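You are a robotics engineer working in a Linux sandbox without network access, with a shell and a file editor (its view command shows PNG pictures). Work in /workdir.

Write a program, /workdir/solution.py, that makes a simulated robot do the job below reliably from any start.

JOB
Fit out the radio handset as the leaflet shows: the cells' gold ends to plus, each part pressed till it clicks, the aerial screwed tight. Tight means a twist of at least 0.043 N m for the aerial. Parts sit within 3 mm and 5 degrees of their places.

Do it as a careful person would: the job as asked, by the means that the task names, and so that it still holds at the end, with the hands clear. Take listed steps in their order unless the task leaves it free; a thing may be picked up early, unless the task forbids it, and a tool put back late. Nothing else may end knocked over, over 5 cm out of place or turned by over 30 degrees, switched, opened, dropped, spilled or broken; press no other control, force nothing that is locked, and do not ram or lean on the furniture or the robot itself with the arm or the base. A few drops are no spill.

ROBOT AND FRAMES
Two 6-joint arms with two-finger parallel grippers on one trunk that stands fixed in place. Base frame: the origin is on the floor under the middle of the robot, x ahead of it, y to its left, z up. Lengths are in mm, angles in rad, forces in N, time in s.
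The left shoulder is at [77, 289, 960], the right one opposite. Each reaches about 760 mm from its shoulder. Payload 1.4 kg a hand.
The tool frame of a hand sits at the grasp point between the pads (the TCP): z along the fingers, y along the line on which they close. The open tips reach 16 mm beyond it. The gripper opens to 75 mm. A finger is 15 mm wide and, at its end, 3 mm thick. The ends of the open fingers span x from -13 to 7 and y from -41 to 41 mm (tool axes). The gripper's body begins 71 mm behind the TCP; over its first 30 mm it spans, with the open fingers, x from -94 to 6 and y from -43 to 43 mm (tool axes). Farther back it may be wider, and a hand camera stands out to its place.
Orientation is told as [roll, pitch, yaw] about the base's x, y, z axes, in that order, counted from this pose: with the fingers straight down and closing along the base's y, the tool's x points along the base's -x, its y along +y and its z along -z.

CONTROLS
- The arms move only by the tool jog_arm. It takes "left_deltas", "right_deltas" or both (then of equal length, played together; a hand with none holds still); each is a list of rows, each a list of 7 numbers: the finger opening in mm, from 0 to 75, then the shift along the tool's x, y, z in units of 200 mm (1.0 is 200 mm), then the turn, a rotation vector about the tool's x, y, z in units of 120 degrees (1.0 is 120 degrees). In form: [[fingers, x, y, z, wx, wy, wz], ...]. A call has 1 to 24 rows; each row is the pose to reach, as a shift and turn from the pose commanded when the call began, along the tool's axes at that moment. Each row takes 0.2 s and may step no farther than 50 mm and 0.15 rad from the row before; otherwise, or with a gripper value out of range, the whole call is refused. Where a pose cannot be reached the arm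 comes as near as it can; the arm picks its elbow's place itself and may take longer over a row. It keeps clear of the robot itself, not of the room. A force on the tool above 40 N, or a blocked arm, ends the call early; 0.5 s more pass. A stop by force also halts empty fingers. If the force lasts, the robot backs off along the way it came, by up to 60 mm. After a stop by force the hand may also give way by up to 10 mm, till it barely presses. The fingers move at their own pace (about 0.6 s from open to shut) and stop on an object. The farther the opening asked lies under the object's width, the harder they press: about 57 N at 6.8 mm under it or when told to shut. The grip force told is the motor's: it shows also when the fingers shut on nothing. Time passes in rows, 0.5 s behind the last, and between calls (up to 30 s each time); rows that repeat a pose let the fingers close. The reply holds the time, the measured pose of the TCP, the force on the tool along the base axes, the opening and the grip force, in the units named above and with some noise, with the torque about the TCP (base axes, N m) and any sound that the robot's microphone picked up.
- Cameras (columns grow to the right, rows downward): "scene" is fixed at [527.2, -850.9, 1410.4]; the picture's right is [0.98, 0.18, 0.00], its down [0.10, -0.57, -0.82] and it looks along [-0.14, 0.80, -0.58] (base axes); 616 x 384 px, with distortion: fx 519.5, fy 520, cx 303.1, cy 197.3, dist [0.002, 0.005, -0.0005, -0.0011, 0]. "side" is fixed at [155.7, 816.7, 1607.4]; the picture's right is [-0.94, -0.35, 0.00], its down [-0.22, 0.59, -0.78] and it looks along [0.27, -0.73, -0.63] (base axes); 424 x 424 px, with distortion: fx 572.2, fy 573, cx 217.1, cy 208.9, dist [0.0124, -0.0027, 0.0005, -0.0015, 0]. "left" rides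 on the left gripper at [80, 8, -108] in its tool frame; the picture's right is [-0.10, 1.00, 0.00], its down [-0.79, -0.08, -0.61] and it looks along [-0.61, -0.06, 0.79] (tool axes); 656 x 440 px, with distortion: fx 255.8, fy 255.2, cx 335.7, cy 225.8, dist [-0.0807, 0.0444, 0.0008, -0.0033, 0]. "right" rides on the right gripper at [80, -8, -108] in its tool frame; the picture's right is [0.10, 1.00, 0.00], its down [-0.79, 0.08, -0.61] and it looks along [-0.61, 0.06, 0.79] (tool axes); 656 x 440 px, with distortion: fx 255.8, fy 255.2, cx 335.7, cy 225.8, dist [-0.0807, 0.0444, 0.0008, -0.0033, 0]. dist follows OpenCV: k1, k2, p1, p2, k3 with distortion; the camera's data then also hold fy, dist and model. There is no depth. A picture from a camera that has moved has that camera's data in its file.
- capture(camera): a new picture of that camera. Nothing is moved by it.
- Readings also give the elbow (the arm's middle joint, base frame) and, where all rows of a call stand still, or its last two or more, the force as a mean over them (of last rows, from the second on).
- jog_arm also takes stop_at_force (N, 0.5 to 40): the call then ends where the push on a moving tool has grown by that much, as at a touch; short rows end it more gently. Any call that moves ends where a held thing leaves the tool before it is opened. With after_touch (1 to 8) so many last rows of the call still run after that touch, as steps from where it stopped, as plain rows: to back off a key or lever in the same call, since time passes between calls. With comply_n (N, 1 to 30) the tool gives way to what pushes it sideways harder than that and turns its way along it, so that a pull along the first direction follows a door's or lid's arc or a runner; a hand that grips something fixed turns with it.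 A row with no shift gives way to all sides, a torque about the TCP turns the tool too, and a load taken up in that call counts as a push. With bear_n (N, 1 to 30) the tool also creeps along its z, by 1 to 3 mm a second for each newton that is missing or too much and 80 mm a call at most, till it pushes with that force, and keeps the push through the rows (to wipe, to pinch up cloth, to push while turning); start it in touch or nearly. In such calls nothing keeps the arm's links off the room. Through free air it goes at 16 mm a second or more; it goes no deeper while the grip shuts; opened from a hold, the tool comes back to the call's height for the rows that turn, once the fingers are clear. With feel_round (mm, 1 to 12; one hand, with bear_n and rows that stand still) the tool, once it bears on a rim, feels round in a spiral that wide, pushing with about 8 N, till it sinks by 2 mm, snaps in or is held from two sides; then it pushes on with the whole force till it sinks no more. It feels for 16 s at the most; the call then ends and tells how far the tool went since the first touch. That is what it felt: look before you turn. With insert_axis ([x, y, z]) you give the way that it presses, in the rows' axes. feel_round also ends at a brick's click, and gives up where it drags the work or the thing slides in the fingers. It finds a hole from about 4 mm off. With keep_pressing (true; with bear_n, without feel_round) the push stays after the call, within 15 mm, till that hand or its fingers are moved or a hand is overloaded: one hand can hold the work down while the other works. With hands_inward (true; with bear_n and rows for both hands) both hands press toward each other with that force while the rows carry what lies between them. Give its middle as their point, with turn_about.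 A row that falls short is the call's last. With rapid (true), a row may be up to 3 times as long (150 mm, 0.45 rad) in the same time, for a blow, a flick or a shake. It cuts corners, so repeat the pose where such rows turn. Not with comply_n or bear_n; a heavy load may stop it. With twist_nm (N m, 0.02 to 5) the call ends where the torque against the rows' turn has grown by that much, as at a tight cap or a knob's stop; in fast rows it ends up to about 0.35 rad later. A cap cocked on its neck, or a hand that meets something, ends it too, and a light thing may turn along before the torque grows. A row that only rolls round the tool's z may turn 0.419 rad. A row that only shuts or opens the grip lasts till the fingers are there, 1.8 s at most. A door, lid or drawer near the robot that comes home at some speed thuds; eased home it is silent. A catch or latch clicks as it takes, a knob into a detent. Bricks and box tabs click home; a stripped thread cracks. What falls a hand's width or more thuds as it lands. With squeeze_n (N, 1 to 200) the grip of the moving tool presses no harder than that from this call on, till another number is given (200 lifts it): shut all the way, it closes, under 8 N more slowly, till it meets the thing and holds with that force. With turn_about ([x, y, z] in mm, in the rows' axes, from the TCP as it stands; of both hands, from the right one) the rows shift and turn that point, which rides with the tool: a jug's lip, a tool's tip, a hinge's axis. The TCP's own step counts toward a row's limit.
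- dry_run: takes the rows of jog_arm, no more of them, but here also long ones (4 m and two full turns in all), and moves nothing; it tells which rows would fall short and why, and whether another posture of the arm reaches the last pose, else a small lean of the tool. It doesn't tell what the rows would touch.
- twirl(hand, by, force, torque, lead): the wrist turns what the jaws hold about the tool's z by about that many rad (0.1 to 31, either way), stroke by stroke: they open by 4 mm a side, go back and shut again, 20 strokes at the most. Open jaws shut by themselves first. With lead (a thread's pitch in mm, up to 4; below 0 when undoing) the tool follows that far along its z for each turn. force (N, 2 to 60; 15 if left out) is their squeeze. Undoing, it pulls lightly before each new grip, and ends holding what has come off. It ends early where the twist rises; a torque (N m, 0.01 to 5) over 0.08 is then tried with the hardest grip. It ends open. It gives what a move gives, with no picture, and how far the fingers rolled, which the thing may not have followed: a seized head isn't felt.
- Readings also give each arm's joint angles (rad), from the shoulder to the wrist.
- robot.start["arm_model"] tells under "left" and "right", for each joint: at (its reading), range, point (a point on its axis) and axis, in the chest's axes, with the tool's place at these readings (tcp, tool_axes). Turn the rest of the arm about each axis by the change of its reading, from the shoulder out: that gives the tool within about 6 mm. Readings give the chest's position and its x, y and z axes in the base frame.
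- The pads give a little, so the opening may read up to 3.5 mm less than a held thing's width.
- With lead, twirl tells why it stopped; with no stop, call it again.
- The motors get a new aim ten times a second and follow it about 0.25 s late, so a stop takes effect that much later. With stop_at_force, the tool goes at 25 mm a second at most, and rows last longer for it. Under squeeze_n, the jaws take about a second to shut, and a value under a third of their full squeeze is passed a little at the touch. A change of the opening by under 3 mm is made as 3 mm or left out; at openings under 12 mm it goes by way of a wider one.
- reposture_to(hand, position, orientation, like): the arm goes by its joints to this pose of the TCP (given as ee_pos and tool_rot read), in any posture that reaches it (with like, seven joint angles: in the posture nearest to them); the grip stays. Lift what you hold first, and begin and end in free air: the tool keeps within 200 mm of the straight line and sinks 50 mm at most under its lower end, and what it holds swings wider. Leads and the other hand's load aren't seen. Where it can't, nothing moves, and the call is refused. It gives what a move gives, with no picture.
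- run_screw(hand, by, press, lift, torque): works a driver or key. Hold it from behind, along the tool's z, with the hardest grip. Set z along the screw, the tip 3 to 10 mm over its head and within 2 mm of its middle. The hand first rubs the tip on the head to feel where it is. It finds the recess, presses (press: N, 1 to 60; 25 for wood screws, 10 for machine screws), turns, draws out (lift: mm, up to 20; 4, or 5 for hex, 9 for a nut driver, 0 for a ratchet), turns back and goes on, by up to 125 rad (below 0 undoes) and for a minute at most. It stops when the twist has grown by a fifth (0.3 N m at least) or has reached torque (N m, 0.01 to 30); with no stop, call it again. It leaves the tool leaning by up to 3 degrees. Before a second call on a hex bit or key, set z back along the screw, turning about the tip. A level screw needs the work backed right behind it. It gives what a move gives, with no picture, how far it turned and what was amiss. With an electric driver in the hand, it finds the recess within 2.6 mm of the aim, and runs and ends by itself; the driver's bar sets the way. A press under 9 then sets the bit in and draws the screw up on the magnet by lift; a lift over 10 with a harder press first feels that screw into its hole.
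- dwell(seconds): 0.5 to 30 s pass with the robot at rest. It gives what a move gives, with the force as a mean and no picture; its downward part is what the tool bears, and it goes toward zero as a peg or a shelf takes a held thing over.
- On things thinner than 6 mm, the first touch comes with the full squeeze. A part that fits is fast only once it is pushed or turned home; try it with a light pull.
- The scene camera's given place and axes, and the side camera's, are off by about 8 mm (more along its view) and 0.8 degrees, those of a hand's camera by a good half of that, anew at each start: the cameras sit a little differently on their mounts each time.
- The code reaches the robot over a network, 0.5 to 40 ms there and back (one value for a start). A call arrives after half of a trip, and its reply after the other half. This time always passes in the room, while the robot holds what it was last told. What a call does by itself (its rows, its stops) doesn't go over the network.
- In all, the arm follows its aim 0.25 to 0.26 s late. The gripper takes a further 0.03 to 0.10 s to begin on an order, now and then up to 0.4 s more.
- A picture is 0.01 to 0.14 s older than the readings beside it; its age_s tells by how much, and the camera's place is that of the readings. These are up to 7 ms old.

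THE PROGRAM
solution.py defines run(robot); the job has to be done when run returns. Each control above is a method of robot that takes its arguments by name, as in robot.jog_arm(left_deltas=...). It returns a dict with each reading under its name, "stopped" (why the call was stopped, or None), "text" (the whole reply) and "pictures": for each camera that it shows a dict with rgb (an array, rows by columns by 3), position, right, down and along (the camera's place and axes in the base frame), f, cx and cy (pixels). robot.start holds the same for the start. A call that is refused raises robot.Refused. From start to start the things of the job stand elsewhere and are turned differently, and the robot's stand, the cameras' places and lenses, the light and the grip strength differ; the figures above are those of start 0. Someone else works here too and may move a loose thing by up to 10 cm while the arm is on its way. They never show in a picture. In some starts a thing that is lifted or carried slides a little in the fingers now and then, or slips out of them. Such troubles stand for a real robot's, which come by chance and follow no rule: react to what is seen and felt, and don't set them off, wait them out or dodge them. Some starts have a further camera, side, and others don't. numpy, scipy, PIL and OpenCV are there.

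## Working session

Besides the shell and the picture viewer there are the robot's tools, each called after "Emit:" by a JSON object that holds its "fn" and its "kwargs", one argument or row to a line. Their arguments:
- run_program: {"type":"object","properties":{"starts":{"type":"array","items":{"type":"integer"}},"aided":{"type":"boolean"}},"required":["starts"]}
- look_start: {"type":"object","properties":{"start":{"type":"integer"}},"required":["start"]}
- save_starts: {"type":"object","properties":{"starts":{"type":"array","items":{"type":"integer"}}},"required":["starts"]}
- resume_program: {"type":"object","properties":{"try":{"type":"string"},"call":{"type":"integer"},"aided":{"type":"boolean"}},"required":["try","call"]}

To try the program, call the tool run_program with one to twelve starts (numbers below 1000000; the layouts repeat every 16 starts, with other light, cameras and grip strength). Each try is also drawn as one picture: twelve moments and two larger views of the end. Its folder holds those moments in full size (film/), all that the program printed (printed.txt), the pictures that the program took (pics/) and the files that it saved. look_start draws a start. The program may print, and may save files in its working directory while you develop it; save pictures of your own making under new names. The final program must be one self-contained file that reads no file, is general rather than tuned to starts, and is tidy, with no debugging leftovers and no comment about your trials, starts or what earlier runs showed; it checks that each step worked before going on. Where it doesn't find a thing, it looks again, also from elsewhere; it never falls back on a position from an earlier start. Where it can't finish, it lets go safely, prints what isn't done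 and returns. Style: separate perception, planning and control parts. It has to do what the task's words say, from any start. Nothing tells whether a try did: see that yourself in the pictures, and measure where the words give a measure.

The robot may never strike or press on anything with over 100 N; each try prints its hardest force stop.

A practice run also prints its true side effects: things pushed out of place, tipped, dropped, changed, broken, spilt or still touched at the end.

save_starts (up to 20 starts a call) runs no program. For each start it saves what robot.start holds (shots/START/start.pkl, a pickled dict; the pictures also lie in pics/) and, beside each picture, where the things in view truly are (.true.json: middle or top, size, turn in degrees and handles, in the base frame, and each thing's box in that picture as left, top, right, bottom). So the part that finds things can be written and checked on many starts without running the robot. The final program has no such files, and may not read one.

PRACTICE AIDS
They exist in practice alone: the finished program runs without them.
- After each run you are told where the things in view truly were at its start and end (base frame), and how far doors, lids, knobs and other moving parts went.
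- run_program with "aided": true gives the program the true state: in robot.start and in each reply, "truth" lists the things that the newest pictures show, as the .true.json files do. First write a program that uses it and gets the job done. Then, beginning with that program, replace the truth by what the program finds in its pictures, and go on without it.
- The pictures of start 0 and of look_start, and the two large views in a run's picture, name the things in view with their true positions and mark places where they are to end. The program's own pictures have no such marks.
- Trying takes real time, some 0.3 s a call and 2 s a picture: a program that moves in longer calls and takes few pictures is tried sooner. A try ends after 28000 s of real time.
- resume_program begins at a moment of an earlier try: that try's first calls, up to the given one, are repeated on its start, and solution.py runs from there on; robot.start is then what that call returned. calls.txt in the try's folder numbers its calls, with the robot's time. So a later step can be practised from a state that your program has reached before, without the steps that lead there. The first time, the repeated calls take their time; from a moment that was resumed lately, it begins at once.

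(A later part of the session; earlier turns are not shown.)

```bash
cd /workdir && cat src/32_holds.py
```

```text
# ======================================================================================
# Planning: how to hold a part, and by way of which resting places it gets to its seat
# ======================================================================================

# the tool's pose in the part's frame, the width between the pads, and what speaks against it
Hold = collections.namedtuple("Hold", "tool width cost")
# how a part is to be taken; with a skew the closing fingers first turn it by that angle
Grip = collections.namedtuple("Grip", "cost side hold tool skew")
# where the tool takes a part, and the pose in which that comes to rest there; without one it goes into its seat
Goal = collections.namedtuple("Goal", "cost tool rest")
WIDE_OPEN = 75.0
FINGER_GAP = 6.0
RELAY_COST = 6.0
HOPELESS = 1e3
AERIAL_GRIP = np.array([0.0, 0.0, -33.0])
TURN_STEP, LONGEST_STROKE, SCREW_OPENING = np.radians(7.5), 13, 28.0


def tip_pose(spot, heading, lean, depth=0.0):
    """Tool pose whose fingertips reach so many mm beyond a spot."""
    return hand_pose(spot, heading, lean) @ pose(position=depth * Z - TIP_MIDDLE)


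def pinches(width, headings, leans, spots, depths, cost=0.0):
    """Holds for all of these headings, leans, spots and depths; the earlier depths are the better."""
    return [Hold(tip_pose(spot, heading, lean, depth), width, cost + 0.4 * rank)
            for heading in np.radians(headings) for lean in np.radians(leans)
            for spot in spots for rank, depth in enumerate(depths)]


def aerial_pinches(leans, spare=0.0):
    """Holds on the aerial's base, as deep as they may be if its top is to stay so many mm more off the palm."""
    depths = np.minimum(5.0, 74 - spare - (AERIAL.half[2] - AERIAL_GRIP[2]) * np.cos(np.radians(leans)))
    return [Hold(tip_pose(AERIAL_GRIP, 0.0, lean, depth), 14.5, 0.1 * (5 - depth))
            for lean, depth in zip(np.radians(leans), depths)]


def turns_about(axis, count):
    return turn(axis, np.linspace(0, 2 * np.pi, count, endpoint=False))


SOME_LEAN, FAR_LEAN = np.arange(-30, 46, 7.5), np.arange(20, 51, 5)
KNOB_HOLDS = pinches(17.5, [0], np.arange(-180, 180, 7.5), [(0, 0, 6.5)], [7, 3.5])
HOLDS = {
    CELL: (pinches(14, [0, 180], SOME_LEAN, [(0, 0, 0)], [4.5, 3, 2])
           + pinches(14, [0, 180], FAR_LEAN, [(-17, 0, 0), (17, 0, 0)], [3], 4.0)
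           + pinches(14, [0, 180], [35, 40, 44, 47, 50], [(-21, 0, 0), (21, 0, 0)], [2, 0], 7.0)
           + pinches(50, [90, 270], [0], [(0, 0, 0)], [3, 1.5], 2.0)),
    COVER: (pinches(53.8, [0, 180], SOME_LEAN, [(0, 0, 3)], [7])
            + pinches(64.8, [90, 270], SOME_LEAN, [(0, 0, 3)], [7], 0.4)
            + pinches(53.8, [0, 180], FAR_LEAN, [(-22, 0, 4), (22, 0, 4)], [5], 4.0)
            + pinches(64.8, [90, 270], FAR_LEAN, [(0, -17, 4), (0, 17, 4)], [5], 4.0)
            + pinches(53.8, [0, 180], FAR_LEAN[2:], [(-29, 0, 6), (29, 0, 6)], [4], 7.0)
            + pinches(64.8, [90, 270], FAR_LEAN[2:], [(0, -23, 6), (0, 23, 6)], [4], 7.0)),
    CRYSTAL: (pinches(16, [90], np.arange(-90, 90, 7.5), [(0, 0, 6)], [4, 2, 0])
              + pinches(16, [90], [-50, -45, -41], [(0, 0, 6)], [-2.5], 3.0)
              + [hold._replace(tool=turn(X, np.pi / 2) @ hold.tool)
                 for hold in pinches(24, [0], SOME_LEAN, [(0, 0, 0)], [2, 0], 1.0)
                 + pinches(24, [0], [40, 45, 49], [(-2, 0, 0)], [-2.5], 4.0)]),
    RED_KNOB: KNOB_HOLDS,
    BLUE_KNOB: KNOB_HOLDS,
    AERIAL: (aerial_pinches(np.r_[-135:-44:7.5, 22.5:136:7.5])
             + pinches(4.8, [0], np.r_[-120:-66:7.5, 67.5:136:7.5], [(0, 0, z) for z in (-8, 6, 20, 34)], [3, 1.5], 6.0)),
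}
SCREW_HOLDS = aerial_pinches([28, 34, 40, 46], 2.0)
# the turns of a part that make no difference to it
SYMMETRIES = {
    CELL: turns_about(X, 36),
    COVER: turns_about(Z, 2),
    CRYSTAL: np.concatenate([turns_about(Z, 2), turns_about(Z, 2) @ turn(X, np.pi)]),
    RED_KNOB: turns_about(Z, 36),
    BLUE_KNOB: turns_about(Z, 36),
    AERIAL: turns_about(Z, 36),
}


def pose_costs(model, tools, opening, world, boxes):
    """What speaks against bringing the tool down to each of these poses. Where the hand banks, its lower finger may
    brush the table till it shuts."""
    costs = np.full(tools.shape[:-2], HOPELESS)
    slant, bank = np.pi - tilt_of(tools), np.abs(tools[..., 2, 1])
    usable = (slant < 1.1) & (bank < 0.36)
    q = model.solve(tools[usable])
    room = np.minimum(model.room(q), model.room(model.solve(shift(z=25) @ tools[usable] @ shift(z=3))) + 0.02)
    centres, radii = arm_balls(model, q[room > 0.06], hand_balls(opening))
    usable[usable], room = room > 0.06, room[room > 0.06]
    radii = radii + np.clip(0.5 * (radii - 2.5), 0, 4)
    gap = np.minimum(clearance(centres, radii, boxes + robot_boxes(model.side), 5.0),
                     3 * (height_over(centres, radii, world.table) + FINGER_GAP * bank[usable]) + 0.5)
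    costs[usable] = np.where(gap > 0, 0.1 / (room - 0.03) + 1.5 * slant[usable] ** 2 + 8 * bank[usable]
                             + 1.5 / (np.abs(gap) + 0.5), HOPELESS)
    for T in world.mishaps[model.side]:
        apart = tools[usable] - T
        costs[usable] += 2.5 * ((np.linalg.norm(apart[:, :2, 3], axis=1) < 30)
                                & (np.linalg.norm(apart[:, :3, :3], axis=(1, 2)) < 0.45))
    return costs


def skewed_width(width, skew):
    """How far the fingers have to open for a part that lies askew between them."""
    return width / np.cos(skew) + 20 * np.abs(np.tan(skew))


def squared(held, planned):
    """A part's pose in the tool frame once the pads have centred it and lined it up as in the planned pose."""
    swing = untwist(held @ inverse(planned))[4]
    return shift(held[0, 3], planned[1, 3], held[2, 3]) @ turn(Y, swing) @ pose(planned[:3, :3])


def resting_places(world, part, count=6):
    """Poses in which a part may be put down for a new grip, on free spots between the other things."""
    kind, spots = part.kind, world.ground
    if part.in_way_of is not None:
        spots = spots[np.linalg.norm(spots - part.in_way_of, axis=1) > 220]
    gap = clearance(spots[:, None] + 8 * Z, np.array([np.linalg.norm(kind.half[:2])]), world.boxes(part),
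                    max(50.0, 2 * kind.half[2]))
    spots, gap = spots[gap > 14], gap[gap > 14]
    stretch = np.linalg.norm(spots[:, None, :2] - ARM_BASE[:2] * ((1, 1), (1, -1)), axis=-1)
    to_seat = np.linalg.norm(spots - (world.handset @ part.seat)[:3, 3], axis=1)
    worth = gap - np.maximum(stretch - 480, 0) @ (0.15, 0.15) - np.maximum(stretch.min(1) - 480, 0) - 0.05 * to_seat
    chosen = []
    while len(chosen) < count and len(spots):
        chosen.append(spots[worth.argmax()])
        keep = np.linalg.norm(spots - chosen[-1], axis=1) > 60
        spots, worth = spots[keep], worth[keep]
    if kind is CRYSTAL:
        chosen += [apply(T, other.half * Z) for other, T in world.others(part) if other is COVER]
    if kind.axis is Z:
        rests = [kind.rests[0]] + [T @ kind.rests[2] for T in turns_about(Z, 8) if kind is not AERIAL]
    else:
        headings = turn(Z, np.radians(np.arange(0, 360 if kind is CELL else 180, 22.5)))
        rests = [T @ rest for T in headings for rest in kind.rests[:2]]
    return np.array([pose(position=spot) @ rest for spot in chosen for rest in rests]).reshape(-1, 4, 4)


class Route:
    """The cheapest series of grips that brings a loose part to its seat, as if the things that are ignored were gone.
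    A part that is in another's way goes to a resting place first."""

    def __init__(self, models, world, part, *ignored):
        self.models, self.world, self.part = models, world, part
        self.holds, self.boxes = HOLDS[part.kind], world.boxes(part, *ignored)
        self.hold_cost = np.array([hold.cost for hold in self.holds])
        self.out_of_turn = 0.0 if part.in_way_of is None else HOPELESS

    def costs(self, side, places, holds, play=2 * FINGER_GAP, skew=0.0):
        """For each place and hold: the least cost over the part's symmetries, and the tool's pose for it."""
        if len(places) > 1 and len(places) * len(holds) > 500:
            halves = [self.costs(side, half, holds, play, skew) for half in np.array_split(places, 2)]
            return tuple(map(np.concatenate, zip(*halves)))
        tools = places[:, None, None] @ SYMMETRIES[self.part.kind] @ np.array([hold.tool for hold in holds])[:, None]
        if skew:
            tools = about(apply(tools, TIP_MIDDLE[None])[..., 0, :], skew) @ tools
        costs, widths = np.full(tools.shape[:3], HOPELESS), skewed_width(np.array([hold.width for hold in holds]), skew)
        for width in set(widths[widths < WIDE_OPEN - FINGER_GAP]):
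            costs[:, widths == width] = pose_costs(self.models[side], tools[:, widths == width],
                                                   min(width + play, WIDE_OPEN), self.world, self.boxes)
        return costs.min(-1), np.take_along_axis(tools, costs.argmin(-1)[..., None, None, None], 2)[:, :, 0]

    def seating(self, side, holds):
        """For each hold the cost of bringing the part to its best stop, and the tool's pose there."""
        costs, tools = self.costs(side, self.world.handset @ self.part.stops, holds, 5.0)
        off_centre = np.array([hold.cost > 3 for hold in holds])
        grazing_view = np.maximum(-tools[..., 2, 0] - 0.55, 0)
        costs = 1.5 * costs + 8 * off_centre + 30 * grazing_view
        return costs.min(0), tools[costs.argmin(0), np.arange(len(holds))]

    def seat_cost(self):
        return {side: self.seating(side, self.holds)[0] for side in self.models}

    def relays(self):
        """Resting places, what it costs to go on from each, and each arm's costs for each hold there."""
        places = resting_places(self.world, self.part)
        costs = {side: self.costs(side, places, self.holds)[0] for side in self.models}
        onward = np.full(len(places), HOPELESS)
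        for _ in range(3):
            onward = RELAY_COST + np.min([(costs[side] + self.hold_cost + self.finish(side, costs, onward)).min(1)
                                          for side in costs], 0)
        return places, onward, costs

    def finish(self, side, costs, onward, toll=0.0):
        """For each hold the cost of going on, to a resting place or, with a toll, to the seat."""
        return np.minimum(self.seat_cost[side] + toll, (costs[side] + onward[:, None]).min(0, initial=HOPELESS))

    def grips(self, skew, finish):
        """Each arm's best way to take the part."""
        for side in self.models:
            (costs,), (tools,) = self.costs(side, self.part.pose[None], self.holds, skew=skew)
            costs = costs + self.hold_cost + finish[side] + 8 * abs(skew)
            best = costs.argmin()
            yield Grip(costs[best], side, self.holds[best], tools[best], skew)

    def grip(self):
        """How best to take the part where it lies; None if there is no way."""
        cost = operator.attrgetter("cost")
        best = min(self.grips(0.0, self.seat_cost), key=cost)
        if best.cost + self.out_of_turn > RELAY_COST + 5:
            _, onward, costs = self.relays
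            finish = {side: self.finish(side, costs, onward, self.out_of_turn) for side in self.models}
            best = min((grip for skew in (0.0, -0.3, 0.3, -0.6, 0.6) for grip in self.grips(skew, finish)), key=cost)
        return best if best.cost < HOPELESS else None

    def relay(self, side, hold):
        """How best to put the part down from this hold; None if there is no way. As a last resort it is let go
        aslant, or a little over the table."""
        (rests, onward, _), kind = self.relays, self.part.kind
        rests = rests[:, None] @ SYMMETRIES[kind]
        for swing, height in itertools.product((0.0, 0.1, -0.1, 0.3, -0.3, 0.8, -0.8, 1.5, -1.5), (0.0, 4.0, 9.0)):
            aslant = rests @ turn(hold.tool[:3, 1], swing)
            tools = shift(z=kind.foot(rests) - kind.foot(aslant) + height) @ aslant @ hold.tool
            costs = pose_costs(self.models[side], tools, min(hold.width + 8, WIDE_OPEN), self.world, self.boxes)
            costs += np.minimum(onward, 100.0)[:, None] + 400.0 * bool(swing or height)
            if costs.min(initial=HOPELESS) < HOPELESS:
                best = np.unravel_index(costs.argmin(), costs.shape)
                return Goal(costs[best], tools[best], rests[best])
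        return None

    def destination(self, side, hold, trusted=True):
        """Where the part in this hold goes now; None if it can go nowhere. A hold that is not trusted is changed
        for another if that can be done."""
        (cost,), (tool,) = self.seating(side, [hold])
        goal = Goal(cost + self.out_of_turn + (0 if trusted else 0.3 * HOPELESS), tool, None)
        if goal.cost > RELAY_COST + 4 and (relay := self.relay(side, hold)) and relay.cost < goal.cost:
            return relay
        return goal if goal.cost < HOPELESS else None


def hindrance(models, world, part):
    """The loose part but for which a part could be brought to its seat, if there is one."""
    loose = [other for other in world.parts if other is not part and not other.seated and other.pose is not None]
    return next((other for other in loose if np.linalg.norm((other.pose - part.pose)[:2, 3]) < 220
                 and Route(models, world, part, other).grip()), None)


def lookouts(model, world, T, opening):
    """A pose over tool pose T, and then those farther back along the camera's line of sight that are free."""
    over = raised(model, T, 35)
    back = unit((over @ model.mount)[:3, 3] - apply(T, TIP_MIDDLE))
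    farther = raised(model, pose(position=np.outer((45, 100), back)) @ over, 0)
    return [over, *farther[pose_costs(model, farther, opening, world, world.boxes()) < HOPELESS]]


def widest_opening(model, grip, world, boxes):
    """The opening for the way down to a grip: as much play round the part as its neighbours allow."""
    width = skewed_width(grip.hold.width, grip.skew)
    openings = np.minimum(width + 2 * FINGER_GAP + np.array([8.0, 4.0, 0.0]), WIDE_OPEN)
    costs = [pose_costs(model, grip.tool[None], opening, world, boxes)[0] for opening in openings]
    return next(opening for opening, cost in zip(openings, costs) if cost < costs[-1] + 0.3)


def plan_poke(models, world, part, spot, opening):
    """The arm and the tool's pose, in the handset's frame, to press on a spot of a seated part, and the
    fingertips' lowest point; None if there is no way. A cell is straddled, since tips would slide off it."""
    headings = np.arange(0, 360, 180 if opening else 15)
    headings, leans, banks = np.radians(block(headings, np.arange(-22.5, 46, 7.5), (0, -7, 7, -13, 13, -19, 19))).T
    points = np.column_stack([TIP_MIDDLE[0] + 5.5 * np.sign(leans), 0 * leans, TIP + 0 * leans])
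    core = pose(position=spot - part.kind.half[2] * Z * bool(opening)) @ turn(Z, headings)
    tools = core @ turn(X, banks) @ inverse(core) @ hand_pose(spot, headings, leans) @ pose(position=-points)
    costs = {side: pose_costs(model, world.handset @ shift(z=2) @ tools, opening, world, world.boxes(part))
             + 2 * np.abs(leans) for side, model in models.items()}
    side = min(costs, key=lambda side: costs[side].min())
    best = costs[side].argmin()
    return (side, tools[best], points[best]) if costs[side][best] < HOPELESS else None


def next_aim(sight, misses):
    """Where to aim a part, from its seat's middle, after misses that each hold an aim and where the part came
    down on the rim. The flatter the camera's line of sight, the less sure is the seat's place along it."""
    spots, along = block(*[np.linspace(-5, 5, 41)] * 2), unit(sight[:2])
    doubt = 1.3 + 0.8 * min(np.linalg.norm(sight[:2]) / abs(sight[2]), 3.0)
    odds = (1 + (spots @ along / doubt) ** 2 + (spots @ (-along[1], along[0]) / 1.4) ** 2) ** -2
    for _, landing in misses:
        odds *= 1 - 0.82 * np.exp(-(np.linalg.norm(spots - landing, axis=1) / 1.25) ** 4)
    drift = sum(np.clip(landing - aim, -1.5, 1.5) for aim, landing in misses) / (len(misses) + 2)
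    return spots[ndimage.gaussian_filter(odds.reshape(41, 41), 3.0).argmax()] - drift


def best_stroke(model, world, part, tool):
    """Of the turns of a tool pose about the aerial's axis, the one from which the hand can turn on clockwise
    the best: that pose, the angle of the stroke and its worth."""
    tools = about((world.handset @ part.seat)[:3, 3], np.arange(0, 2 * np.pi - 0.01, TURN_STEP)) @ tool
    costs = pose_costs(model, shift(z=1.0) @ tools, SCREW_OPENING, world, world.boxes(part))
    ahead = np.array([np.roll(costs, step) for step in range(LONGEST_STROKE + 1)])
    open_way = np.cumprod(ahead < 8.0, 0)
    steps = open_way.sum(0) - 1
    worth = steps - 2 * (ahead * open_way).sum(0) / np.maximum(steps + 1, 1)
    best = np.where(steps < 0, -costs - HOPELESS, worth).argmax()
    return tools[best], max(steps[best], 0) * TURN_STEP, worth[best]


def plan_stroke(models, world, part):
    """The arm, the tool's first pose in the handset's frame and the angle of the best stroke for screwing
    the aerial in; None if there is none."""
    options = [(side, *best_stroke(models[side], world, part, world.handset @ shift(z=1.0) @ part.seat @ hold.tool))
               for side in models for hold in SCREW_HOLDS]
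    options = [option for option in options if option[2] > 0.35]
    if not options:
        return None
    side, tool, angle, _ = max(options, key=operator.itemgetter(3))
    return side, inverse(world.handset) @ tool, angle
```

```bash
cd /workdir && cat src/50_job.py
```

```text
# ======================================================================================
# Control: the steps of the job
# ======================================================================================

FULL_SQUEEZE = 200
SEAT_TRIES, HOME_ATTEMPTS, MOST_SEARCHES, MOST_STEPS = 14, 4, 7, 40
PRESSES, POKES = (10, 16, 22, 28), (8, 14, 20, 25, 30, 35)
# the aerial counts as tight once it has taken well over the 0.043 N m that are asked for
TIGHT_TWIST, SCREW_PRESS, DRY_STROKES, LEAST_TURNS, MOST_TURNS = 0.06, 4.0, 2, 3.4, 6.0


def headroom(part):
    """How far the open fingers have to rise from a grip to be clear of the part."""
    return 90.0 if part.kind is AERIAL else 40.0


def foot_of(kind, T, held):
    """The point under the middle of a held part that has pose T, in the tool's frame."""
    return apply(held @ inverse(T), np.append(T[:2, 3], kind.foot(T)))


def hover(arm, T, point, height):
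    """Brings the tool so far over pose T that the shoulder alone would lower a point of it into place."""
    way = arm.slopes(arm.reach(T), point)[:3, 1]
    return arm.settle(pose(position=height * way / way[2]) @ T, point, 1.5)


def grips_squarely(arm, hold):
    return -5.0 < arm.width - hold.width < 2.0


def let_go(bench, part, opening):
    bench.load = None
    bench.arm.grip(opening)
    bench.rise(headroom(part))


def see_from_about(bench, part, over):
    """Measures a loose part from the pose over it, or from beside that; returns whether it showed."""
    if bench.see_part(part, 5.0) is not None:
        return True
    arm, asides, seen = bench.arm, shift(z=10) @ over @ shift(y=np.array([35.0, -35.0])), False
    for aside in asides[pose_costs(arm.model, asides, arm.width, bench.world, bench.world.boxes()) < HOPELESS]:
        if not seen:
            bench.travel(aside)
            seen = bench.see_part(part, 5.0) is not None
    bench.travel(over)
    return seen


def lifts_handset(bench):
    """Tries by a light pull whether the handset comes along with the load, and if so sets it down again."""
    arm, start = bench.arm, bench.arm.tool
    before = inverse(bench.world.handset) @ start @ arm.model.mount
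    bench.rise(18)
    found, tips = track_handset(bench.past_parts(arm.look()), before, 6.0), apply(inverse(arm.model.mount), TIP_MIDDLE)
    #D log("    pull", found and apply(found[0], tips) - apply(before, tips), (arm.tool - start)[:3, 3], arm.force)
    if lifted := found is not None and (apply(found[0], tips) - apply(before, tips))[2] < 6.0:
        arm.glide(bench.world.handset @ found[0] @ inverse(arm.model.mount), step=5.0)
        bench.see_handset(arm.look(), 12.0)
    return lifted


def take(bench, part):
    """Grips a loose part and lifts it."""
    world = bench.world
    grip = Route(bench.models, world, part).grip()
    if grip is None:
        if (other := hindrance(bench.models, world, part)) is None:
            part.in_way_of = None
            raise Lost("the %s cannot be gripped where it lies" % part.name)
        other.in_way_of = part.pose[:3, 3]
        #D print("  TROUBLE:", other.name, "is in the way")
        return
    arm, planned = bench.use(grip.side), inverse(part.pose) @ grip.tool
    opening = widest_opening(arm.model, grip, world, world.boxes(part))
    #D print("  take", part.name, grip.side, "cost %.1f lean %.0f skew %.1f opening %.0f" % (grip.cost, lean(grip.tool), grip.skew, opening), part.pose[:3, 3])
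    over, on_handset = raised(arm.model, grip.tool, headroom(part)), world.on_handset(part.pose)
    bench.travel(over, opening)
    if not (seen := see_from_about(bench, part, over)) and not on_handset:
        raise Lost("the %s is not where it was" % part.name)
    arm.glide(shift(z=14) @ part.pose @ planned)
    for _ in range(3):
        arm.settle(part.pose @ planned, TIP_MIDDLE, 1.5)
        bench.see_part(part, 1.5)
        if np.linalg.norm(apply(arm.tool, TIP_MIDDLE) - apply(part.pose @ planned, TIP_MIDDLE)) < 2.5:
            break
    arm.grip(0)
    #D log("    width %.1f of %.1f" % (arm.width, grip.hold.width), deg(inverse(part.pose @ planned) @ arm.tool))
    if not grips_squarely(arm, grip.hold):
        let_go(bench, part, opening)
        part.pose = None if on_handset else part.pose
        raise Trouble("the fingers did not close squarely on the %s" % part.name)
    if grip.skew:
        part.pose = about(apply(arm.tool, TIP_MIDDLE), grip.skew) @ part.pose
        return let_go(bench, part, opening)
    bench.load = Load(part, grip.hold, squared(inverse(arm.tool) @ part.pose, inverse(planned)), arm.width, seen)
    if on_handset and lifts_handset(bench):
        part.set_in()
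        part.fitted = np.linalg.norm((part.pose - world.place_of(part))[:2, 3]) < 3
        return let_go(bench, part, opening)
    bench.rise(35)
    bench.see_load(arm.look())


def deliver(bench, part):
    """Brings the load to its seat, or to a place from which it can be gripped better."""
    arm, load = bench.arm, bench.load
    goal = Route(bench.models, bench.world, part).destination(arm.side, load.present_hold, load.trusted)
    if goal is None:
        raise Trouble("there is no way to set the %s down" % part.name)
    #D print("  deliver", part.name, "seat" if goal.rest is None else "relay", "lean %.0f" % lean(goal.tool), goal.tool[:3, 3], "cost %.0f" % goal.cost)
    if goal.rest is not None:
        put_down(bench, part, goal.tool, goal.rest)
    else:
        (lay_in if part.kind is CELL else insert)(bench, part, goal.tool)


def put_down(bench, part, tool, rest):
    arm, load = bench.arm, bench.load
    place = tool @ load.held
    bench.travel(raised(arm.model, tool, 25))
    bench.see_load(arm.look())
    foot = foot_of(part.kind, place, load.held)
    hover(arm, place @ inverse(load.held), foot, 2.0)
    arm.lower(foot, 4.0)
    part.pose = pose(rest[:3, :3], np.append((arm.tool @ load.held)[:2, 3], rest[2, 3]))
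    part.in_way_of = None
    let_go(bench, part, load.hold.width + 8)


def see_seat(bench, T):
    """Looks at the handset from over pose T, or else from farther back; returns how far the handset had moved."""
    for lookout in lookouts(bench.arm.model, bench.world, T, bench.arm.width):
        bench.travel(lookout)
        view = bench.arm.look()
        if bench.load:
            bench.see_load(view)
        if (moved := bench.see_handset(view, 6.0)) is not None:
            return moved
    raise Lost("the handset is not where it was")


def line_up(bench, place):
    """Brings the load close over a place, given in the handset's frame, and looks at both from there.
    Returns the point under the load's middle."""
    arm, load = bench.arm, bench.load
    for _ in range(2):
        hover(arm, bench.tool_for(place), foot_of(load.part.kind, place, load.held), 6.0)
        view = arm.look()
        if bench.see_load(view) + (bench.see_handset(view, 1.5) or 0.0) < 2.0:
            break
    return foot_of(load.part.kind, place, load.held)


def lay_in(bench, part, tool):
    """Lays a cell in aslant and slides its low end against the bay's wall, so that the other end drops in."""
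    arm, load = bench.arm, bench.load
    stop = inverse(bench.world.handset) @ tool @ load.held
    low_end = -np.sign(stop[2, 0])
    if see_seat(bench, shift(z=8) @ tool) > 12:
        return
    arm.glide(bench.tool_for(shift(-3.5 * low_end, 0, 26) @ stop))
    foot = line_up(bench, shift(-3.5 * low_end, 0, 11) @ stop)
    arm.settle(bench.tool_for(shift(-3.5 * low_end, 0, 5) @ stop), foot, 1.5)
    #D show = lambda tag: log("   ", tag, deg(shift(*-stop[:3, 3]) @ inverse(bench.world.handset) @ arm.tool @ load.held @ inverse(pose(stop[:3, :3]))), arm.force, "w %.1f" % arm.width, arm.reply.get("heard", "")); show("in %d" % low_end)
    for height in (3.5, -2.0):
        arm.glide(bench.tool_for(shift(4.5 * low_end, 0, height) @ stop), step=3.0)
        #D show(height)
    bench.feel_load()
    part.set_in()
    let_go(bench, part, load.hold.width + 6)


def insert(bench, part, tool):
    """Sets the load into its seat and presses or turns it on as far as the hold allows."""
    arm, load, world, first_turn = bench.arm, bench.load, bench.world, 0.0
    if part.kind is AERIAL:
        tool, first_turn, _ = best_stroke(arm.model, world, part, tool)
    seat = pose((inverse(world.handset) @ tool @ load.held)[:3, :3], part.seat[:3, 3])
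    if see_seat(bench, shift(z=part.travel) @ tool) > 12:
        return

    def offset():
        foot = foot_of(part.kind, seat, load.held)
        return apply(inverse(world.handset) @ arm.tool, foot) - apply(seat @ inverse(load.held), foot)

    clicks, misses = arm.clicks, []
    sight = (seat - inverse(world.handset) @ tool @ arm.model.mount)[:3, 3]
    for _ in range(SEAT_TRIES):
        aim = next_aim(sight, misses)
        mouth = shift(*aim, part.travel) @ seat
        arm.glide(bench.tool_for(shift(z=17) @ mouth))
        foot = line_up(bench, mouth)
        goal = apply(bench.tool_for(mouth), foot)
        arm.trim(foot, goal, 0.3)
        #D show = lambda tag: log("   ", tag, offset(), deg(inverse(world.handset) @ arm.tool @ load.held @ inverse(pose(seat[:3, :3])))[3:], arm.force, "w %.1f" % arm.width, arm.reply.get("heard", "")); show("trimmed")
        arm.lower(foot, apply(arm.tool, foot)[2] - goal[2] + 2.5)
        misses.append((aim, offset()[:2]))
        #D show("lowered")
        arm.glide(shift(z=-2 - offset()[2]) @ arm.tool, step=4.0)
        #D show("sunk"); print("    try", aim, "sight", unit(sight[:2]), "height %.1f" % offset()[2])
        bench.feel_load()
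        entered = offset()[2] < part.entered and np.linalg.norm(offset()[:2]) < 5.5
        if entered or arm.clicks > clicks or lifts_handset(bench):
            break
    else:
        load.trusted = False
        raise Trouble("the %s does not enter its seat" % part.name)
    bench.load = None
    part.set_in()
    if part.kind is AERIAL:
        arm.wind(foot, -first_turn, SCREW_PRESS)
    else:
        for force in PRESSES:
            if arm.clicks == clicks:
                arm.push(foot, force, np.clip(offset()[2], 0, 5))
                #D show(force)
        part.fitted = arm.clicks > clicks
    arm.relax()
    let_go(bench, part, load.hold.width + 6)


def poke(bench, part):
    """Presses a seated part home with the fingertips: in its middle, and a long one then near each end."""
    world, opening = bench.world, 6.0 * (part.kind is CELL)
    along = (0.0, 17.0, -17.0)[(part.attempts - 1) % 3] * (part.kind.half[0] > 20)
    plan = plan_poke(bench.models, world, part, apply(part.seat, (along, 0, part.kind.half[2])), opening)
    if plan is None:
        raise Trouble("there is no way to press on the %s" % part.name)
    side, tool, point = plan
    arm = bench.use(side)
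    #D print("  poke", part.name, side, along, "lean %.0f" % lean(tool))
    bench.travel(raised(arm.model, world.handset @ tool, 35), opening)
    if see_seat(bench, world.handset @ tool) > 12:
        return
    top, clicks = apply(world.handset @ tool, point), arm.clicks
    arm.glide(shift(z=part.entered + 14) @ world.handset @ tool)
    hover(arm, world.handset @ tool, point, part.entered + 5)
    arm.trim(point, top, 0.5)
    arm.lower(point, apply(arm.tool, point)[2] - top[2])
    for force in POKES:
        if arm.clicks > clicks or apply(arm.tool, point)[2] < top[2] - 6:
            break
        arm.push(point, force, 2.0)
        #D log("   ", force, apply(inverse(world.handset) @ arm.tool, point) - apply(tool, point), arm.force, arm.reply.get("heard", ""))
    part.fitted = arm.clicks > clicks
    arm.relax()
    bench.rise(35)


def screw(bench, part):
    """Turns the seated aerial on, stroke by stroke, till the pads keep slipping on it. The first strokes are made
    with open fingers, to tell the joints' friction from the twist on the aerial."""
    world = bench.world
    plan = plan_stroke(bench.models, world, part)
    if plan is None:
        raise Trouble("there is no room to turn the aerial")
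    side, tool, angle = plan
    # with about this squeeze the pads slip at 0.1 N m, which spares the thread
    arm, squeeze, torques, turns = bench.use(side), 25.0 + 3 * part.attempts, [], 0.0
    #D print("  screw", side, "angle %.0f lean %.0f" % (np.degrees(angle), lean(tool)))
    bench.travel(raised(arm.model, world.handset @ tool, headroom(part)), SCREW_OPENING)
    if (bench.see_handset(arm.look(), 6.0) or 0.0) > 12:
        return
    arm.glide(shift(z=12) @ world.handset @ tool)
    while not part.fitted and turns < MOST_TURNS:
        bench.see_handset(arm.look(), 2.0)
        #D tell("aerial", "handset")
        axis, gripping = apply(world.handset @ part.seat, AERIAL_GRIP), len(torques) >= DRY_STROKES
        arm.settle(world.handset @ tool, TIP_MIDDLE, 1.5)
        if gripping:
            arm.grip(0, squeeze_n=squeeze)
            if not grips_squarely(arm, SCREW_HOLDS[0]):
                part.seated, part.pose = part.attempts < 2, None
                raise Lost("the aerial is not on its stud")
        #D start = arm.tool
        torques.append(arm.wind(apply(inverse(arm.tool), axis) * (1, 0, 1), -angle, SCREW_PRESS * gripping))
        #D log("    stroke", len(torques), "w %.1f" % arm.width, "turned %.1f" % np.degrees(untwist(arm.tool @ inverse(start))[5]), np.array(arm.reply[side + "_wrist_torque"]) * 1000, arm.force, "q", np.degrees(arm.motors[2:4]), "lag", np.round((arm.aim - arm.motors) * 1000).astype(int), "off", apply(inverse(arm.tool), axis), arm.reply.get("heard", ""))
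        arm.relax()
        arm.grip(SCREW_OPENING)
        turned, lifts = untwist(arm.tool @ inverse(world.handset @ tool))[5], np.linspace(0, 12, 9)
        arm.follow(arm.reach(about(axis, np.linspace(turned, 0, 9)) @ shift(z=lifts) @ world.handset @ tool))
        turns -= gripping * turned / (2 * np.pi)
        part.fitted = turns > LEAST_TURNS and min(torques[-3:]) - np.mean(torques[:DRY_STROKES]) > TIGHT_TWIST
    #D print("  torques", np.round(np.array(torques) * 1000).astype(int))
    arm.grip(SCREW_OPENING, squeeze_n=FULL_SQUEEZE)
    bench.rise(headroom(part))


def recover(bench, height=40.0):
    """Gets the working hand clear after a step that went wrong."""
    arm = bench.arm
    with contextlib.suppress(*SETBACKS):
        bench.feel_load()
    for _ in range(3):
        with contextlib.suppress(*SETBACKS):
            if not bench.load:
                arm.grip(arm.width + 8)
                arm.grip(arm.opening, squeeze_n=FULL_SQUEEZE)
            if bench.world and arm.tool[2, 3] < bench.world.table + 110:
                bench.rise(height)
            return


def advance(bench, part):
    """Takes the next step with a part whose place is known."""
    if bench.load:
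        deliver(bench, part)
    elif not part.seated:
        take(bench, part)
    elif part.attempts < HOME_ATTEMPTS:
        part.attempts += 1
        (screw if part.kind is AERIAL else poke)(bench, part)
    else:
        part.seated, part.pose = False, shift(z=part.entered) @ bench.world.place_of(part)
        #D print("  TROUBLE: takes it out again")


def fit(bench, part):
    """Works on a part, and on those in its way, till it is fitted; raises Trouble if that does not succeed."""
    lost, searches, clicks = False, 0, bench.clicks
    last = Trouble("the %s did not go home" % part.name)
    for _ in range(MOST_STEPS):
        if part.fitted:
            #D print("FITTED", part.name, "clock", bench.arm.reply["clock"])
            return
        if searches > MOST_SEARCHES or (part.kind is AERIAL and part.seated and part.attempts >= HOME_ATTEMPTS):
            break
        #D save_state(bench)
        subject = bench.load.part if bench.load else bench.world.first_to_move(part)
        try:
            if lost or not (bench.load or subject.seated or subject.pose is not None):
                #D print("  look round", searches)
                bench.look_round(searches)
                lost, searches = False, searches + 1
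            else:
                advance(bench, subject)
        except SETBACKS as trouble:
            #D print("  TROUBLE", trouble if isinstance(trouble, Trouble) else __import__("traceback").format_exc(), "clock", bench.arm.reply["clock"])
            last, lost = trouble, isinstance(trouble, Lost)
            bench.world.mishaps[bench.arm.side].append(bench.arm.tool)
            if bench.clicks > clicks and subject is part and part.kind is not AERIAL:
                bench.load, part.seated, part.fitted = None, True, True
            recover(bench, headroom(subject))
    raise last


def withdraw(bench):
    """Sets down what is still held and takes the working hand away."""
    for _ in range(3):
        try:
            if load := bench.load:
                if goal := Route(bench.models, bench.world, load.part).relay(bench.arm.side, load.present_hold):
                    put_down(bench, load.part, goal.tool, goal.rest)
            return bench.park()
        except SETBACKS:
            recover(bench)


def run(robot):
    bench = Bench(robot)
    try:
        bench.get_ready()
        for part in bench.world.parts:
            fit(bench, part)
    except SETBACKS as trouble:
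        print("Stopped:", trouble)
    withdraw(bench)
    undone = [part.name for part in (bench.world.parts if bench.world else job_parts()) if not part.fitted]
    print("Not fitted: " + ", ".join(undone) if undone else "The handset is fitted out.")
```

```bash
cd /workdir && cat src/40_arm.py src/45_bench.py
```

```text
# ======================================================================================
# Control: one arm
# ======================================================================================

FRICTION = np.array([9.0, 28.0, 18.0, 16.0, 15.0, 13.0]) / 1000    # how far a moving joint trails its aim
STIFFNESS = np.array([80.0, 80.0, 80.0, 10.0, 10.0, 10.0]) * 1000  # N mm per rad
ELBOW_SAG = 0.009                                                  # how far the forearm's weight pulls it past its aim
RUN_UP = np.array([14.0, 25.0, 22.0, 25.0, 28.0, 25.0]) / 1000     # joint travel that makes a stroke repeatable


class Trouble(Exception):
    """A step did not go as it should."""


class Lost(Trouble):
    """A thing is not where it should be."""


# a fit to a poor picture may also fail in its arithmetic
SETBACKS = (Trouble, ValueError, IndexError, cv2.error)


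class Arm:
    """An arm with its gripper and camera. It is aimed joint by joint, ahead of its friction."""

    def __init__(self, robot, side):
        self.robot, self.side, self.opening = robot, side, WIDE_OPEN
        self.clicks, self.whites, self.stroke_bias = 0, [], np.zeros((2, 6))
        self._read(robot.start)
        self.aim, self.drive, self.aim_known = self.motors, np.zeros(6), False
        picture = robot.start["pictures"].get(side) or robot.capture(camera=side)["pictures"][side]
        self.model = ArmModel(side, inverse(forward(side, self.motors)) @ View(picture).pose)

    def _read(self, reply):
        side, self.reply = self.side, reply
        rotation = Rotation.from_euler("xyz", reply[side + "_tool_rot"]).as_matrix() @ FINGERS_DOWN
        self.motors = read_motors(side, pose(rotation, reply[side + "_ee_pos"]),
                                  np.delete(reply[side + "_joint angles"], 2))
        self.width = reply[side + "_width"]
        self.force = np.array(reply.get(side + "_mean force", reply[side + "_force"]), float)
        self.clicks += any(word in str(reply.get("heard", "")) for word in ("snap", "click"))

    @property
    def joints(self):
        return self.model.joints(self.motors, self.drive)

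    @property
    def tool(self):
        return self.model.tool(self.joints)

    def reach(self, T):
        """Joint angles for a true tool pose."""
        q = self.model.solve(T)
        if np.min(self.model.room(q)) < 0.01:
            raise Trouble("a pose is out of reach")
        return q

    def look(self):
        picture = self.robot.capture(camera=self.side)["pictures"][self.side]
        self.whites.append(white_of(picture))
        view = View(picture, np.median(self.whites, 0))
        view.pose, view.hidden = self.tool @ self.model.mount, hand_mask(view, self.model.mount, self.width)
        return view

    def regain_aim(self):
        """After a stop the robot's aim is no longer known: sets it anew where the tool is."""
        T = forward(self.side, self.motors)
        angles = Rotation.from_matrix(T[:3, :3] @ FINGERS_DOWN).as_euler("xyz")
        self.aim = self.motors
        try:
            self._read(self.robot.reposture_to(hand=self.side, position=T[:3, 3].tolist(), orientation=angles.tolist(),
                                               like=np.insert(self.motors, 2, 0.0).tolist()))
            self.aim_known = True
        except self.robot.Refused:
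            self.aim_known = False

    def check_aim(self):
        """In free air the joints come close to their aims; if they do not, the robot is aiming elsewhere."""
        #D log("      path lag", np.round((self.aim - self.motors) * 1000).astype(int), "%.2f" % (np.abs(self.aim - self.motors) / (2 * FRICTION + 0.012)).max())
        self.aim_known = self.aim_known and bool((np.abs(self.aim - self.motors) < 2 * FRICTION + 0.012).all())

    def play(self, aims, opening=None, watch=None, **options):
        """Sends motor aims as rows, with further rows between those that lie far apart. With a watch it goes in
        short bits, and calls that after each."""
        self.opening = self.opening if opening is None else float(np.clip(opening, 0, WIDE_OPEN))
        way = [self.aim]
        for aim in aims:
            step = jacobian(self.side, (aim + way[-1]) / 2) @ (aim - way[-1])
            count = int(max(np.linalg.norm(step[:3]) / 38, np.linalg.norm(step[3:]) / 0.12)) + 1
            way += list(np.linspace(way[-1], aim, count + 1)[1:])
        bit = 2 if watch else 24
        for first in range(1, len(way), bit):
            part, before = np.array(way[first:first + bit]), self.motors
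            deltas = untwist(inverse(forward(self.side, self.aim)) @ forward(self.side, part))
            rows = np.insert(deltas / np.repeat([200, np.radians(120)], 3), 0, self.opening, axis=1)
            try:
                self._read(self.robot.jog_arm(**{self.side + "_deltas": rows.tolist()}, **options))
            except self.robot.Refused as refusal:
                raise Trouble("the %s arm refused a move: %s" % (self.side, refusal))
            self.aim = part[-1]
            moved = np.abs(self.motors - before) > 0.004
            self.drive = np.where(moved | (len(part) > 5), np.tanh((self.aim - self.motors) / 0.003), self.drive)
            short = "".join(str(value).split("(")[0] for key, value in self.reply.items() if "out of reach" in key)
            #D if short or self.reply["stopped"]: log("   STOP", np.round(part * 1000).astype(int).tolist(), self.motors * 1000, {k: v for k, v in self.reply.items() if "reach" in k})
            self.aim_known = self.aim_known and not short
            if self.reply["stopped"] or str(len(rows)) in short.replace(",", " ").split():
                self.aim, self.aim_known = self.motors, False
                raise Trouble("the %s arm stopped: %s" % (self.side, self.reply["stopped"] or "out of reach"))
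            if watch:
                watch()

    def follow(self, path, opening=None, step=45.0, watch=None):
        """Moves through joint angles, at most step mm a row and slower toward the end."""
        if not self.aim_known:
            self.regain_aim()
        path = np.vstack([self.joints, path])
        run = np.append(0, np.cumsum(np.linalg.norm(np.diff(path, axis=0) * LEVERS, axis=1) + 1e-6))
        share = np.linspace(0, 1, int(1.4 * run[-1] / step) + 4)
        at = run[-1] * (1 - (1 - share) ** 1.4)
        way = np.stack([np.interp(at, run, column) for column in path.T], -1)
        drive = np.tanh(np.diff(way, axis=0) / np.diff(at)[:, None] * run[-1] / 0.004)
        aims = self.model.motors(way[1:], drive) + 0.85 * FRICTION * drive
        self.play([*aims, aims[-1]], opening, watch)

    def glide(self, T, opening=None, step=15.0):
        """Moves the tool along a straight line."""
        self.follow(self.reach(blend(self.tool, T, np.linspace(0, 1, 9)[1:])), opening, step)

    def grip(self, opening, **options):
        self.play([self.aim] * 3, opening, **options)

    def slopes(self, q, point):
        """Shift of a point of the tool, and the tool's turn, for each joint."""
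        slopes = jacobian(self.side, q)
        slopes[:3] += np.cross(slopes[3:].T, forward(self.side, q)[:3, :3] @ point).T
        return np.vstack([self.model.base[:3, :3] @ slopes[:3], self.model.base[:3, :3] @ slopes[3:]])

    def rest(self):
        """Aims that leave every joint where it is, held by its friction."""
        return self.motors + np.where(np.arange(6) == 2, -ELBOW_SAG, 0.3 * FRICTION * self.drive)

    def stroke(self, q, run):
        """Backs the joints off by their runs and brings them to q; those without a run rest."""
        signs, drive = np.sign(run), self.drive
        target, slot = self.model.motors(q, signs), (np.int32(signs < 0), np.arange(6))
        back, start, end = (np.where(signs, aim, self.rest()) for aim in (
            target - run + FRICTION * np.tanh((target - run - self.motors) / 0.01), target - run + 0.3 * signs * FRICTION,
            target + 0.8 * signs * FRICTION - self.stroke_bias[slot]))
        self.play([(self.aim + back) / 2, back, back, *np.linspace(start, end, 5), end, end])
        self.drive = np.where(signs, signs, drive)
        self.stroke_bias[slot] += 0.2 * np.abs(signs) * np.clip(self.motors - target, -0.01, 0.01)

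    def run_from_above(self, q, point, height=16.0):
        """Runs for all joints that together bring a point of the tool straight down."""
        slopes, options = self.slopes(q, point)[:3], []
        for signs in block(*[(-1, 1)] * 6):
            steps = slopes * signs * RUN_UP
            more, lack = optimize.nnls(np.vstack([steps, np.eye(6)]), np.append(-height * Z - steps.sum(1), np.zeros(6)))
            options.append((lack + 0.3 * np.maximum(steps[2] * (1 + more), 0).sum(), signs * RUN_UP * (1 + more)))
        return min(options, key=lambda option: option[0])[1]

    def settle(self, T, point, tolerance, tries=4):
        """Brings a point of the tool down to where it lies at pose T, with all joints; returns the miss."""
        if not self.aim_known:
            self.regain_aim()
        q = self.reach(T)
        for attempt in range(tries):
            self.stroke(q, self.run_from_above(q, point))
            miss = np.linalg.norm(apply(self.tool, point) - apply(T, point))
            if miss < tolerance * (1 + 0.2 * attempt):
                break
        return miss

    def landing(self, point, level):
        """Where a point of the tool meets a level if the shoulder alone lowers it."""
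        place, way = apply(self.tool, point), self.slopes(self.joints, point)[:3, 1]
        return place + way * (level - place[2]) / way[2]

    def trim(self, point, goal, tolerance, tries=12):
        """Swings the wrist, or the elbow if the wrist would only do what the shoulder does, till the shoulder
        alone would lower a point of the tool onto the goal."""
        slopes = self.slopes(self.joints, point)[:3]
        effects = slopes[:2] - np.outer(slopes[:2, 1] / slopes[2, 1], slopes[2])
        used = [3 if np.linalg.norm(effects[:, 3]) > 0.9 * abs(slopes[2, 3]) else 2, 4]
        self.play([self.rest()] * 2)
        for attempt in range(tries):
            error = (goal - self.landing(point, goal[2]))[:2]
            #D log("        trim", error, "%.1f" % (apply(self.tool, point)[2] - goal[2]), used)
            if np.linalg.norm(error) < tolerance * (1 + 0.1 * attempt):
                break
            q, run, steps = self.joints, np.zeros(6), np.linalg.solve(effects[:, used], error)
            needed = np.abs(steps) * np.linalg.norm(effects[:, used], axis=0) > 0.6 * tolerance
            q[used] += steps
            run[used] = needed * RUN_UP[used] * np.where(slopes[2, used] > 0, -1, 1)
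            self.stroke(q, run)

    def lower(self, point, depth):
        """Lowers a point of the tool by the shoulder alone."""
        slope, drive, start = -self.slopes(self.joints, point)[2, 1], self.drive, self.rest()
        start[1] = self.motors[1] + 0.6 * FRICTION[1]
        goal, end = self.motors[1] + depth / slope, start + np.eye(6)[1] * (depth / slope + 0.2 * FRICTION[1])
        self.play([*np.linspace(start, end, 4), end])
        for _ in range(2):
            if (goal - self.motors[1]) * slope > 0.8:
                self.play([self.aim + np.eye(6)[1] * (goal - self.motors[1])] * 2)
        self.drive = np.where(np.arange(6) == 1, 1.0, drive)

    def push(self, point, force, ahead=0.0):
        """Bears down on a point of the tool, which may give way by so many mm before the force fades."""
        slopes = self.slopes(self.joints, point)
        way = np.linalg.lstsq(slopes, np.append(-ahead * Z, np.zeros(3)), rcond=None)[0]
        aim = self.motors + way - force * slopes[2] / STIFFNESS
        drive = self.drive
        self.play([*np.linspace(self.aim, aim, 4)[1:], aim])
        self.drive = drive

    def relax(self):
        self.push(TIP_MIDDLE, 0.0)

    def wind(self, point, angle, press=0.0):
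        """Turns the tool about the upright through one of its points while it bears down with a force.
        Returns the torque against the turn at its end."""
        angles = np.linspace(0, angle, int(abs(angle) / 0.08) + 3)
        q = self.reach(about(apply(self.tool, point), angles) @ self.tool)
        drive = np.tanh(np.diff(q, axis=0) / 0.001)
        load = press * np.array([self.slopes(joints, point)[2] for joints in q[1:]]) / STIFFNESS
        aims = self.model.motors(q[1:], drive) + 0.85 * FRICTION * drive - load
        self.play([*aims, aims[-1]])
        return -np.sign(angle) * self.reply[self.side + "_wrist_torque"][2]


# ======================================================================================
# Control: getting about, and keeping track of the table
# ======================================================================================

Shot = collections.namedtuple("Shot", "side motors drive view")


class Load:
    """A part between the fingers; held is its pose in the tool's frame."""

    def __init__(self, part, hold, held, width, trusted):
        self.part, self.hold, self.held, self.width, self.trusted = part, hold, held, width, trusted
        self.anchor, self.downs = held, []

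    @property
    def present_hold(self):
        return self.hold._replace(tool=inverse(self.held))


class Bench:
    """The two arms at the table, and what they know about it."""

    def __init__(self, robot):
        self.arms = {side: Arm(robot, side) for side in SIDES}
        self.arm, self.load, self.world, self.rng = self.arms["right"], None, None, np.random.default_rng(0)
        self.parked = set()

    @property
    def models(self):
        return {side: arm.model for side, arm in self.arms.items()}

    @property
    def clicks(self):
        return sum(arm.clicks for arm in self.arms.values())

    def use(self, side):
        """Makes an arm the working one, with the other out of its way."""
        if self.arm.side != side:
            self.park()
        self.arm = self.arms[side]
        self.parked.discard(side)
        return self.arm

    def park(self):
        if self.arm.side not in self.parked:
            self.travel(park_pose(self.arm.side))
            self.parked.add(self.arm.side)

    def travel(self, T, opening=None):
        """Moves the working hand, with its load, round the things on the table to pose T."""
        arm, load, path = self.arm, self.load, [self.arm.reach(T)]
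        if self.world:
            balls = hand_balls(max(arm.width, opening or 0.0))
            if load:
                balls = np.vstack([balls, part_balls(load.part.kind, load.held)])
            path = free_path(arm.model, arm.joints, path[0], balls, self.world, self.world.boxes(load and load.part))
        if path is None:
            raise Trouble("there is no free way for the %s hand" % arm.side)
        #D if self.world: log("      path", path_report(self, path, balls))
        # should the aerial slip, the fingers may catch its rod and trail it, which stops no move
        arm.follow(path, opening, **(dict(step=25.0, watch=self.feel_load) if load and load.part.kind is AERIAL else {}))
        arm.check_aim()

    def rise(self, height, opening=None):
        self.arm.glide(raised(self.arm.model, self.arm.tool, height), opening)

    def tool_for(self, place):
        """The tool's pose that brings the load to a place given in the handset's frame."""
        return self.world.handset @ place @ inverse(self.load.held)

    def past_load(self, view):
        """The view without the load."""
        load = self.load
        return view.hide([apply(self.arm.tool @ load.held, solid) for solid in load.part.kind.solids]) if load else view

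    def past_parts(self, view):
        """The view without any of the parts."""
        others = self.world.others(self.load and self.load.part)
        return self.past_load(view).hide([apply(T, solid) for kind, T in others for solid in kind.solids])

    def tour(self, side, postures):
        """Shots from these high postures of an arm."""
        arm, gate, shots = self.use(side), survey_poses(side)[1], []
        self.travel(gate, None if self.load else WIDE_OPEN)
        for q in postures:
            arm.follow([q])
            view = self.past_load(arm.look())
            shots.append(Shot(side, arm.motors, arm.drive, view))
        arm.follow([arm.reach(gate)])
        return shots

    def survey(self, stray=0.0):
        """Shots of the whole table, from poses that stray by so many mm from the usual ones."""
        shots = []
        for side in [self.arm.side] + [side for side in SIDES if side != self.arm.side and not self.load]:
            shots += self.tour(side, survey_postures(self.models[side], stray, self.rng))
        return shots

    def close_survey(self, handset):
        """Shots of the handset from all sides."""
        return [shot for side in sorted(SIDES, key=lambda side: side != self.arm.side)
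                for shot in self.tour(side, calibration_postures(self.models[side], handset, 8, self.rng))]

    def get_ready(self):
        """Learns where the hands truly are, and where the things lie."""
        for arm in self.arms.values():
            arm.follow([arm.reach(park_pose(arm.side))])
        for attempt in range(4):
            shots = self.survey(40.0 * attempt)
            if not (sightings := sight_handset(shots)):
                continue
            near = self.close_survey(calibrate(self.models, sightings, {})[1])
            shots, sightings = shots + near, sightings + sight_handset(near)
            fingers = {side: measure_mount([shot.view for shot in shots if shot.side == side], model.told_mount,
                                           WIDE_OPEN) for side, model in self.models.items()}
            models, handset, misfit = calibrate(self.models, sightings, fingers)
            #D print("calibrated", len(sightings), "misfit %.2f" % misfit, handset[:3, 3], np.degrees(heading_of(handset)), [bool(f) for f in fingers.values()])
            if misfit < 2.2 + attempt:
                break
        else:
            raise Trouble("the handset was not found")
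        for side, arm in self.arms.items():
            arm.model = models[side]
        for side, motors, drive, view in shots:
            view.pose = models[side].camera(motors, drive)
            view.hidden = hand_mask(view, models[side].mount, WIDE_OPEN)
        self.world = World(handset)
        self.world.take_stock([shot.view for shot in shots], self.rng)

    def look_round(self, attempt):
        """Finds the handset and the loose parts anew."""
        shots = self.survey(25.0 * min(attempt, 3))
        if attempt and not self.load:
            shots += self.close_survey(self.world.handset)
        sightings = sight_handset(shots)
        if sightings:
            self.world.handset = mean_handset(self.models, sightings, self.world.table)
        if not self.load:
            self.world.take_stock([shot.view for shot in shots], self.rng, 0.07 * min(attempt, 3))

    def see_handset(self, view, doubt):
        """Updates the handset's pose from a near view. Returns how far it had moved, None if it does not show."""
        world, view = self.world, self.past_parts(view)
        camera = inverse(world.handset) @ view.pose
        found = track_handset(view, camera, max(doubt, 3.0))
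        if found is None:
            found, doubt = track_handset(view, camera, 14.0, 18) or find_handset(view), 100.0
        #D if found is None: print("    handset not seen"); snap("nohandset", view)
        if found is None:
            return None
        before, world.handset = world.handset, place_handset(view, *found, world.handset, world.table, doubt)
        #D log("    handset moved", deg(inverse(before) @ world.handset))
        return np.linalg.norm(apply(world.handset, RING_PLACES) - apply(before, RING_PLACES), axis=1).max()

    def see_part(self, part, doubt):
        """Updates a loose part's pose from a new view. Returns how far it had moved, None if it does not show."""
        view = self.world.isolate(self.arm.look(), part, part.pose)
        found = spot_part(view, part.kind, part.pose, doubt)
        #D snap("part", view, [(part.pose if found is None else found, part.kind.pieces)]); log("    part", None if found is None else deg(shift(*-part.pose[:3, 3]) @ found @ inverse(pose(part.pose[:3, :3]))))
        if found is None:
            return None
        before, part.pose = part.pose, found
        return np.linalg.norm((found - before)[:3, 3])

    def see_load(self, view):
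        """Updates how the load sits between the fingers; returns how far it had slid."""
        arm, load = self.arm, self.load
        self.feel_load()
        view = self.world.isolate(view, load.part, arm.tool @ load.held)
        before, load.downs = load.held, load.downs[-1:] + [-arm.tool[2, :3]]
        if found := spot_held_part(view, arm.model.mount, load.part.kind, load.anchor, load.downs):
            load.held, load.anchor = found[0], found[0] if found[1] else load.anchor
        #D snap("held", view, [(arm.tool @ load.held, load.part.kind.pieces)]); log("    held", found and found[1], (load.held - before)[:3, 3], np.degrees(untwist(load.held @ inverse(before))[3:]), "w %.1f" % arm.width)
        return np.linalg.norm((load.held - before)[:3, 3])

    def feel_load(self):
        """Checks by the fingers' opening that the load is still where it was gripped."""
        arm, load = self.arm, self.load
        if not load or arm.width > load.width - 3.0:
            return
        if arm.width < 2.0:
            self.load, load.part.pose = None, None
            raise Lost("the %s slipped out of the fingers" % load.part.name)
        load.width = arm.width
        self.rise(30)
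        view = self.world.isolate(arm.look(), load.part, arm.tool @ load.held)
        found = find_held_part(view, arm.model.mount, load.part.kind, load.held, -arm.tool[2, :3])
        #D snap("slid", view, [(arm.tool @ (load.held if found is None else found), load.part.kind.pieces)])
        if found is None:
            load.trusted, found = False, pose(position=-1.3 * load.part.kind.half.max() * arm.tool[2, :3]) @ load.held
        load.held = load.anchor = found
        load.hold = load.hold._replace(width=arm.width + 1)
        raise Trouble("the %s has slid through the fingers" % load.part.name)
```

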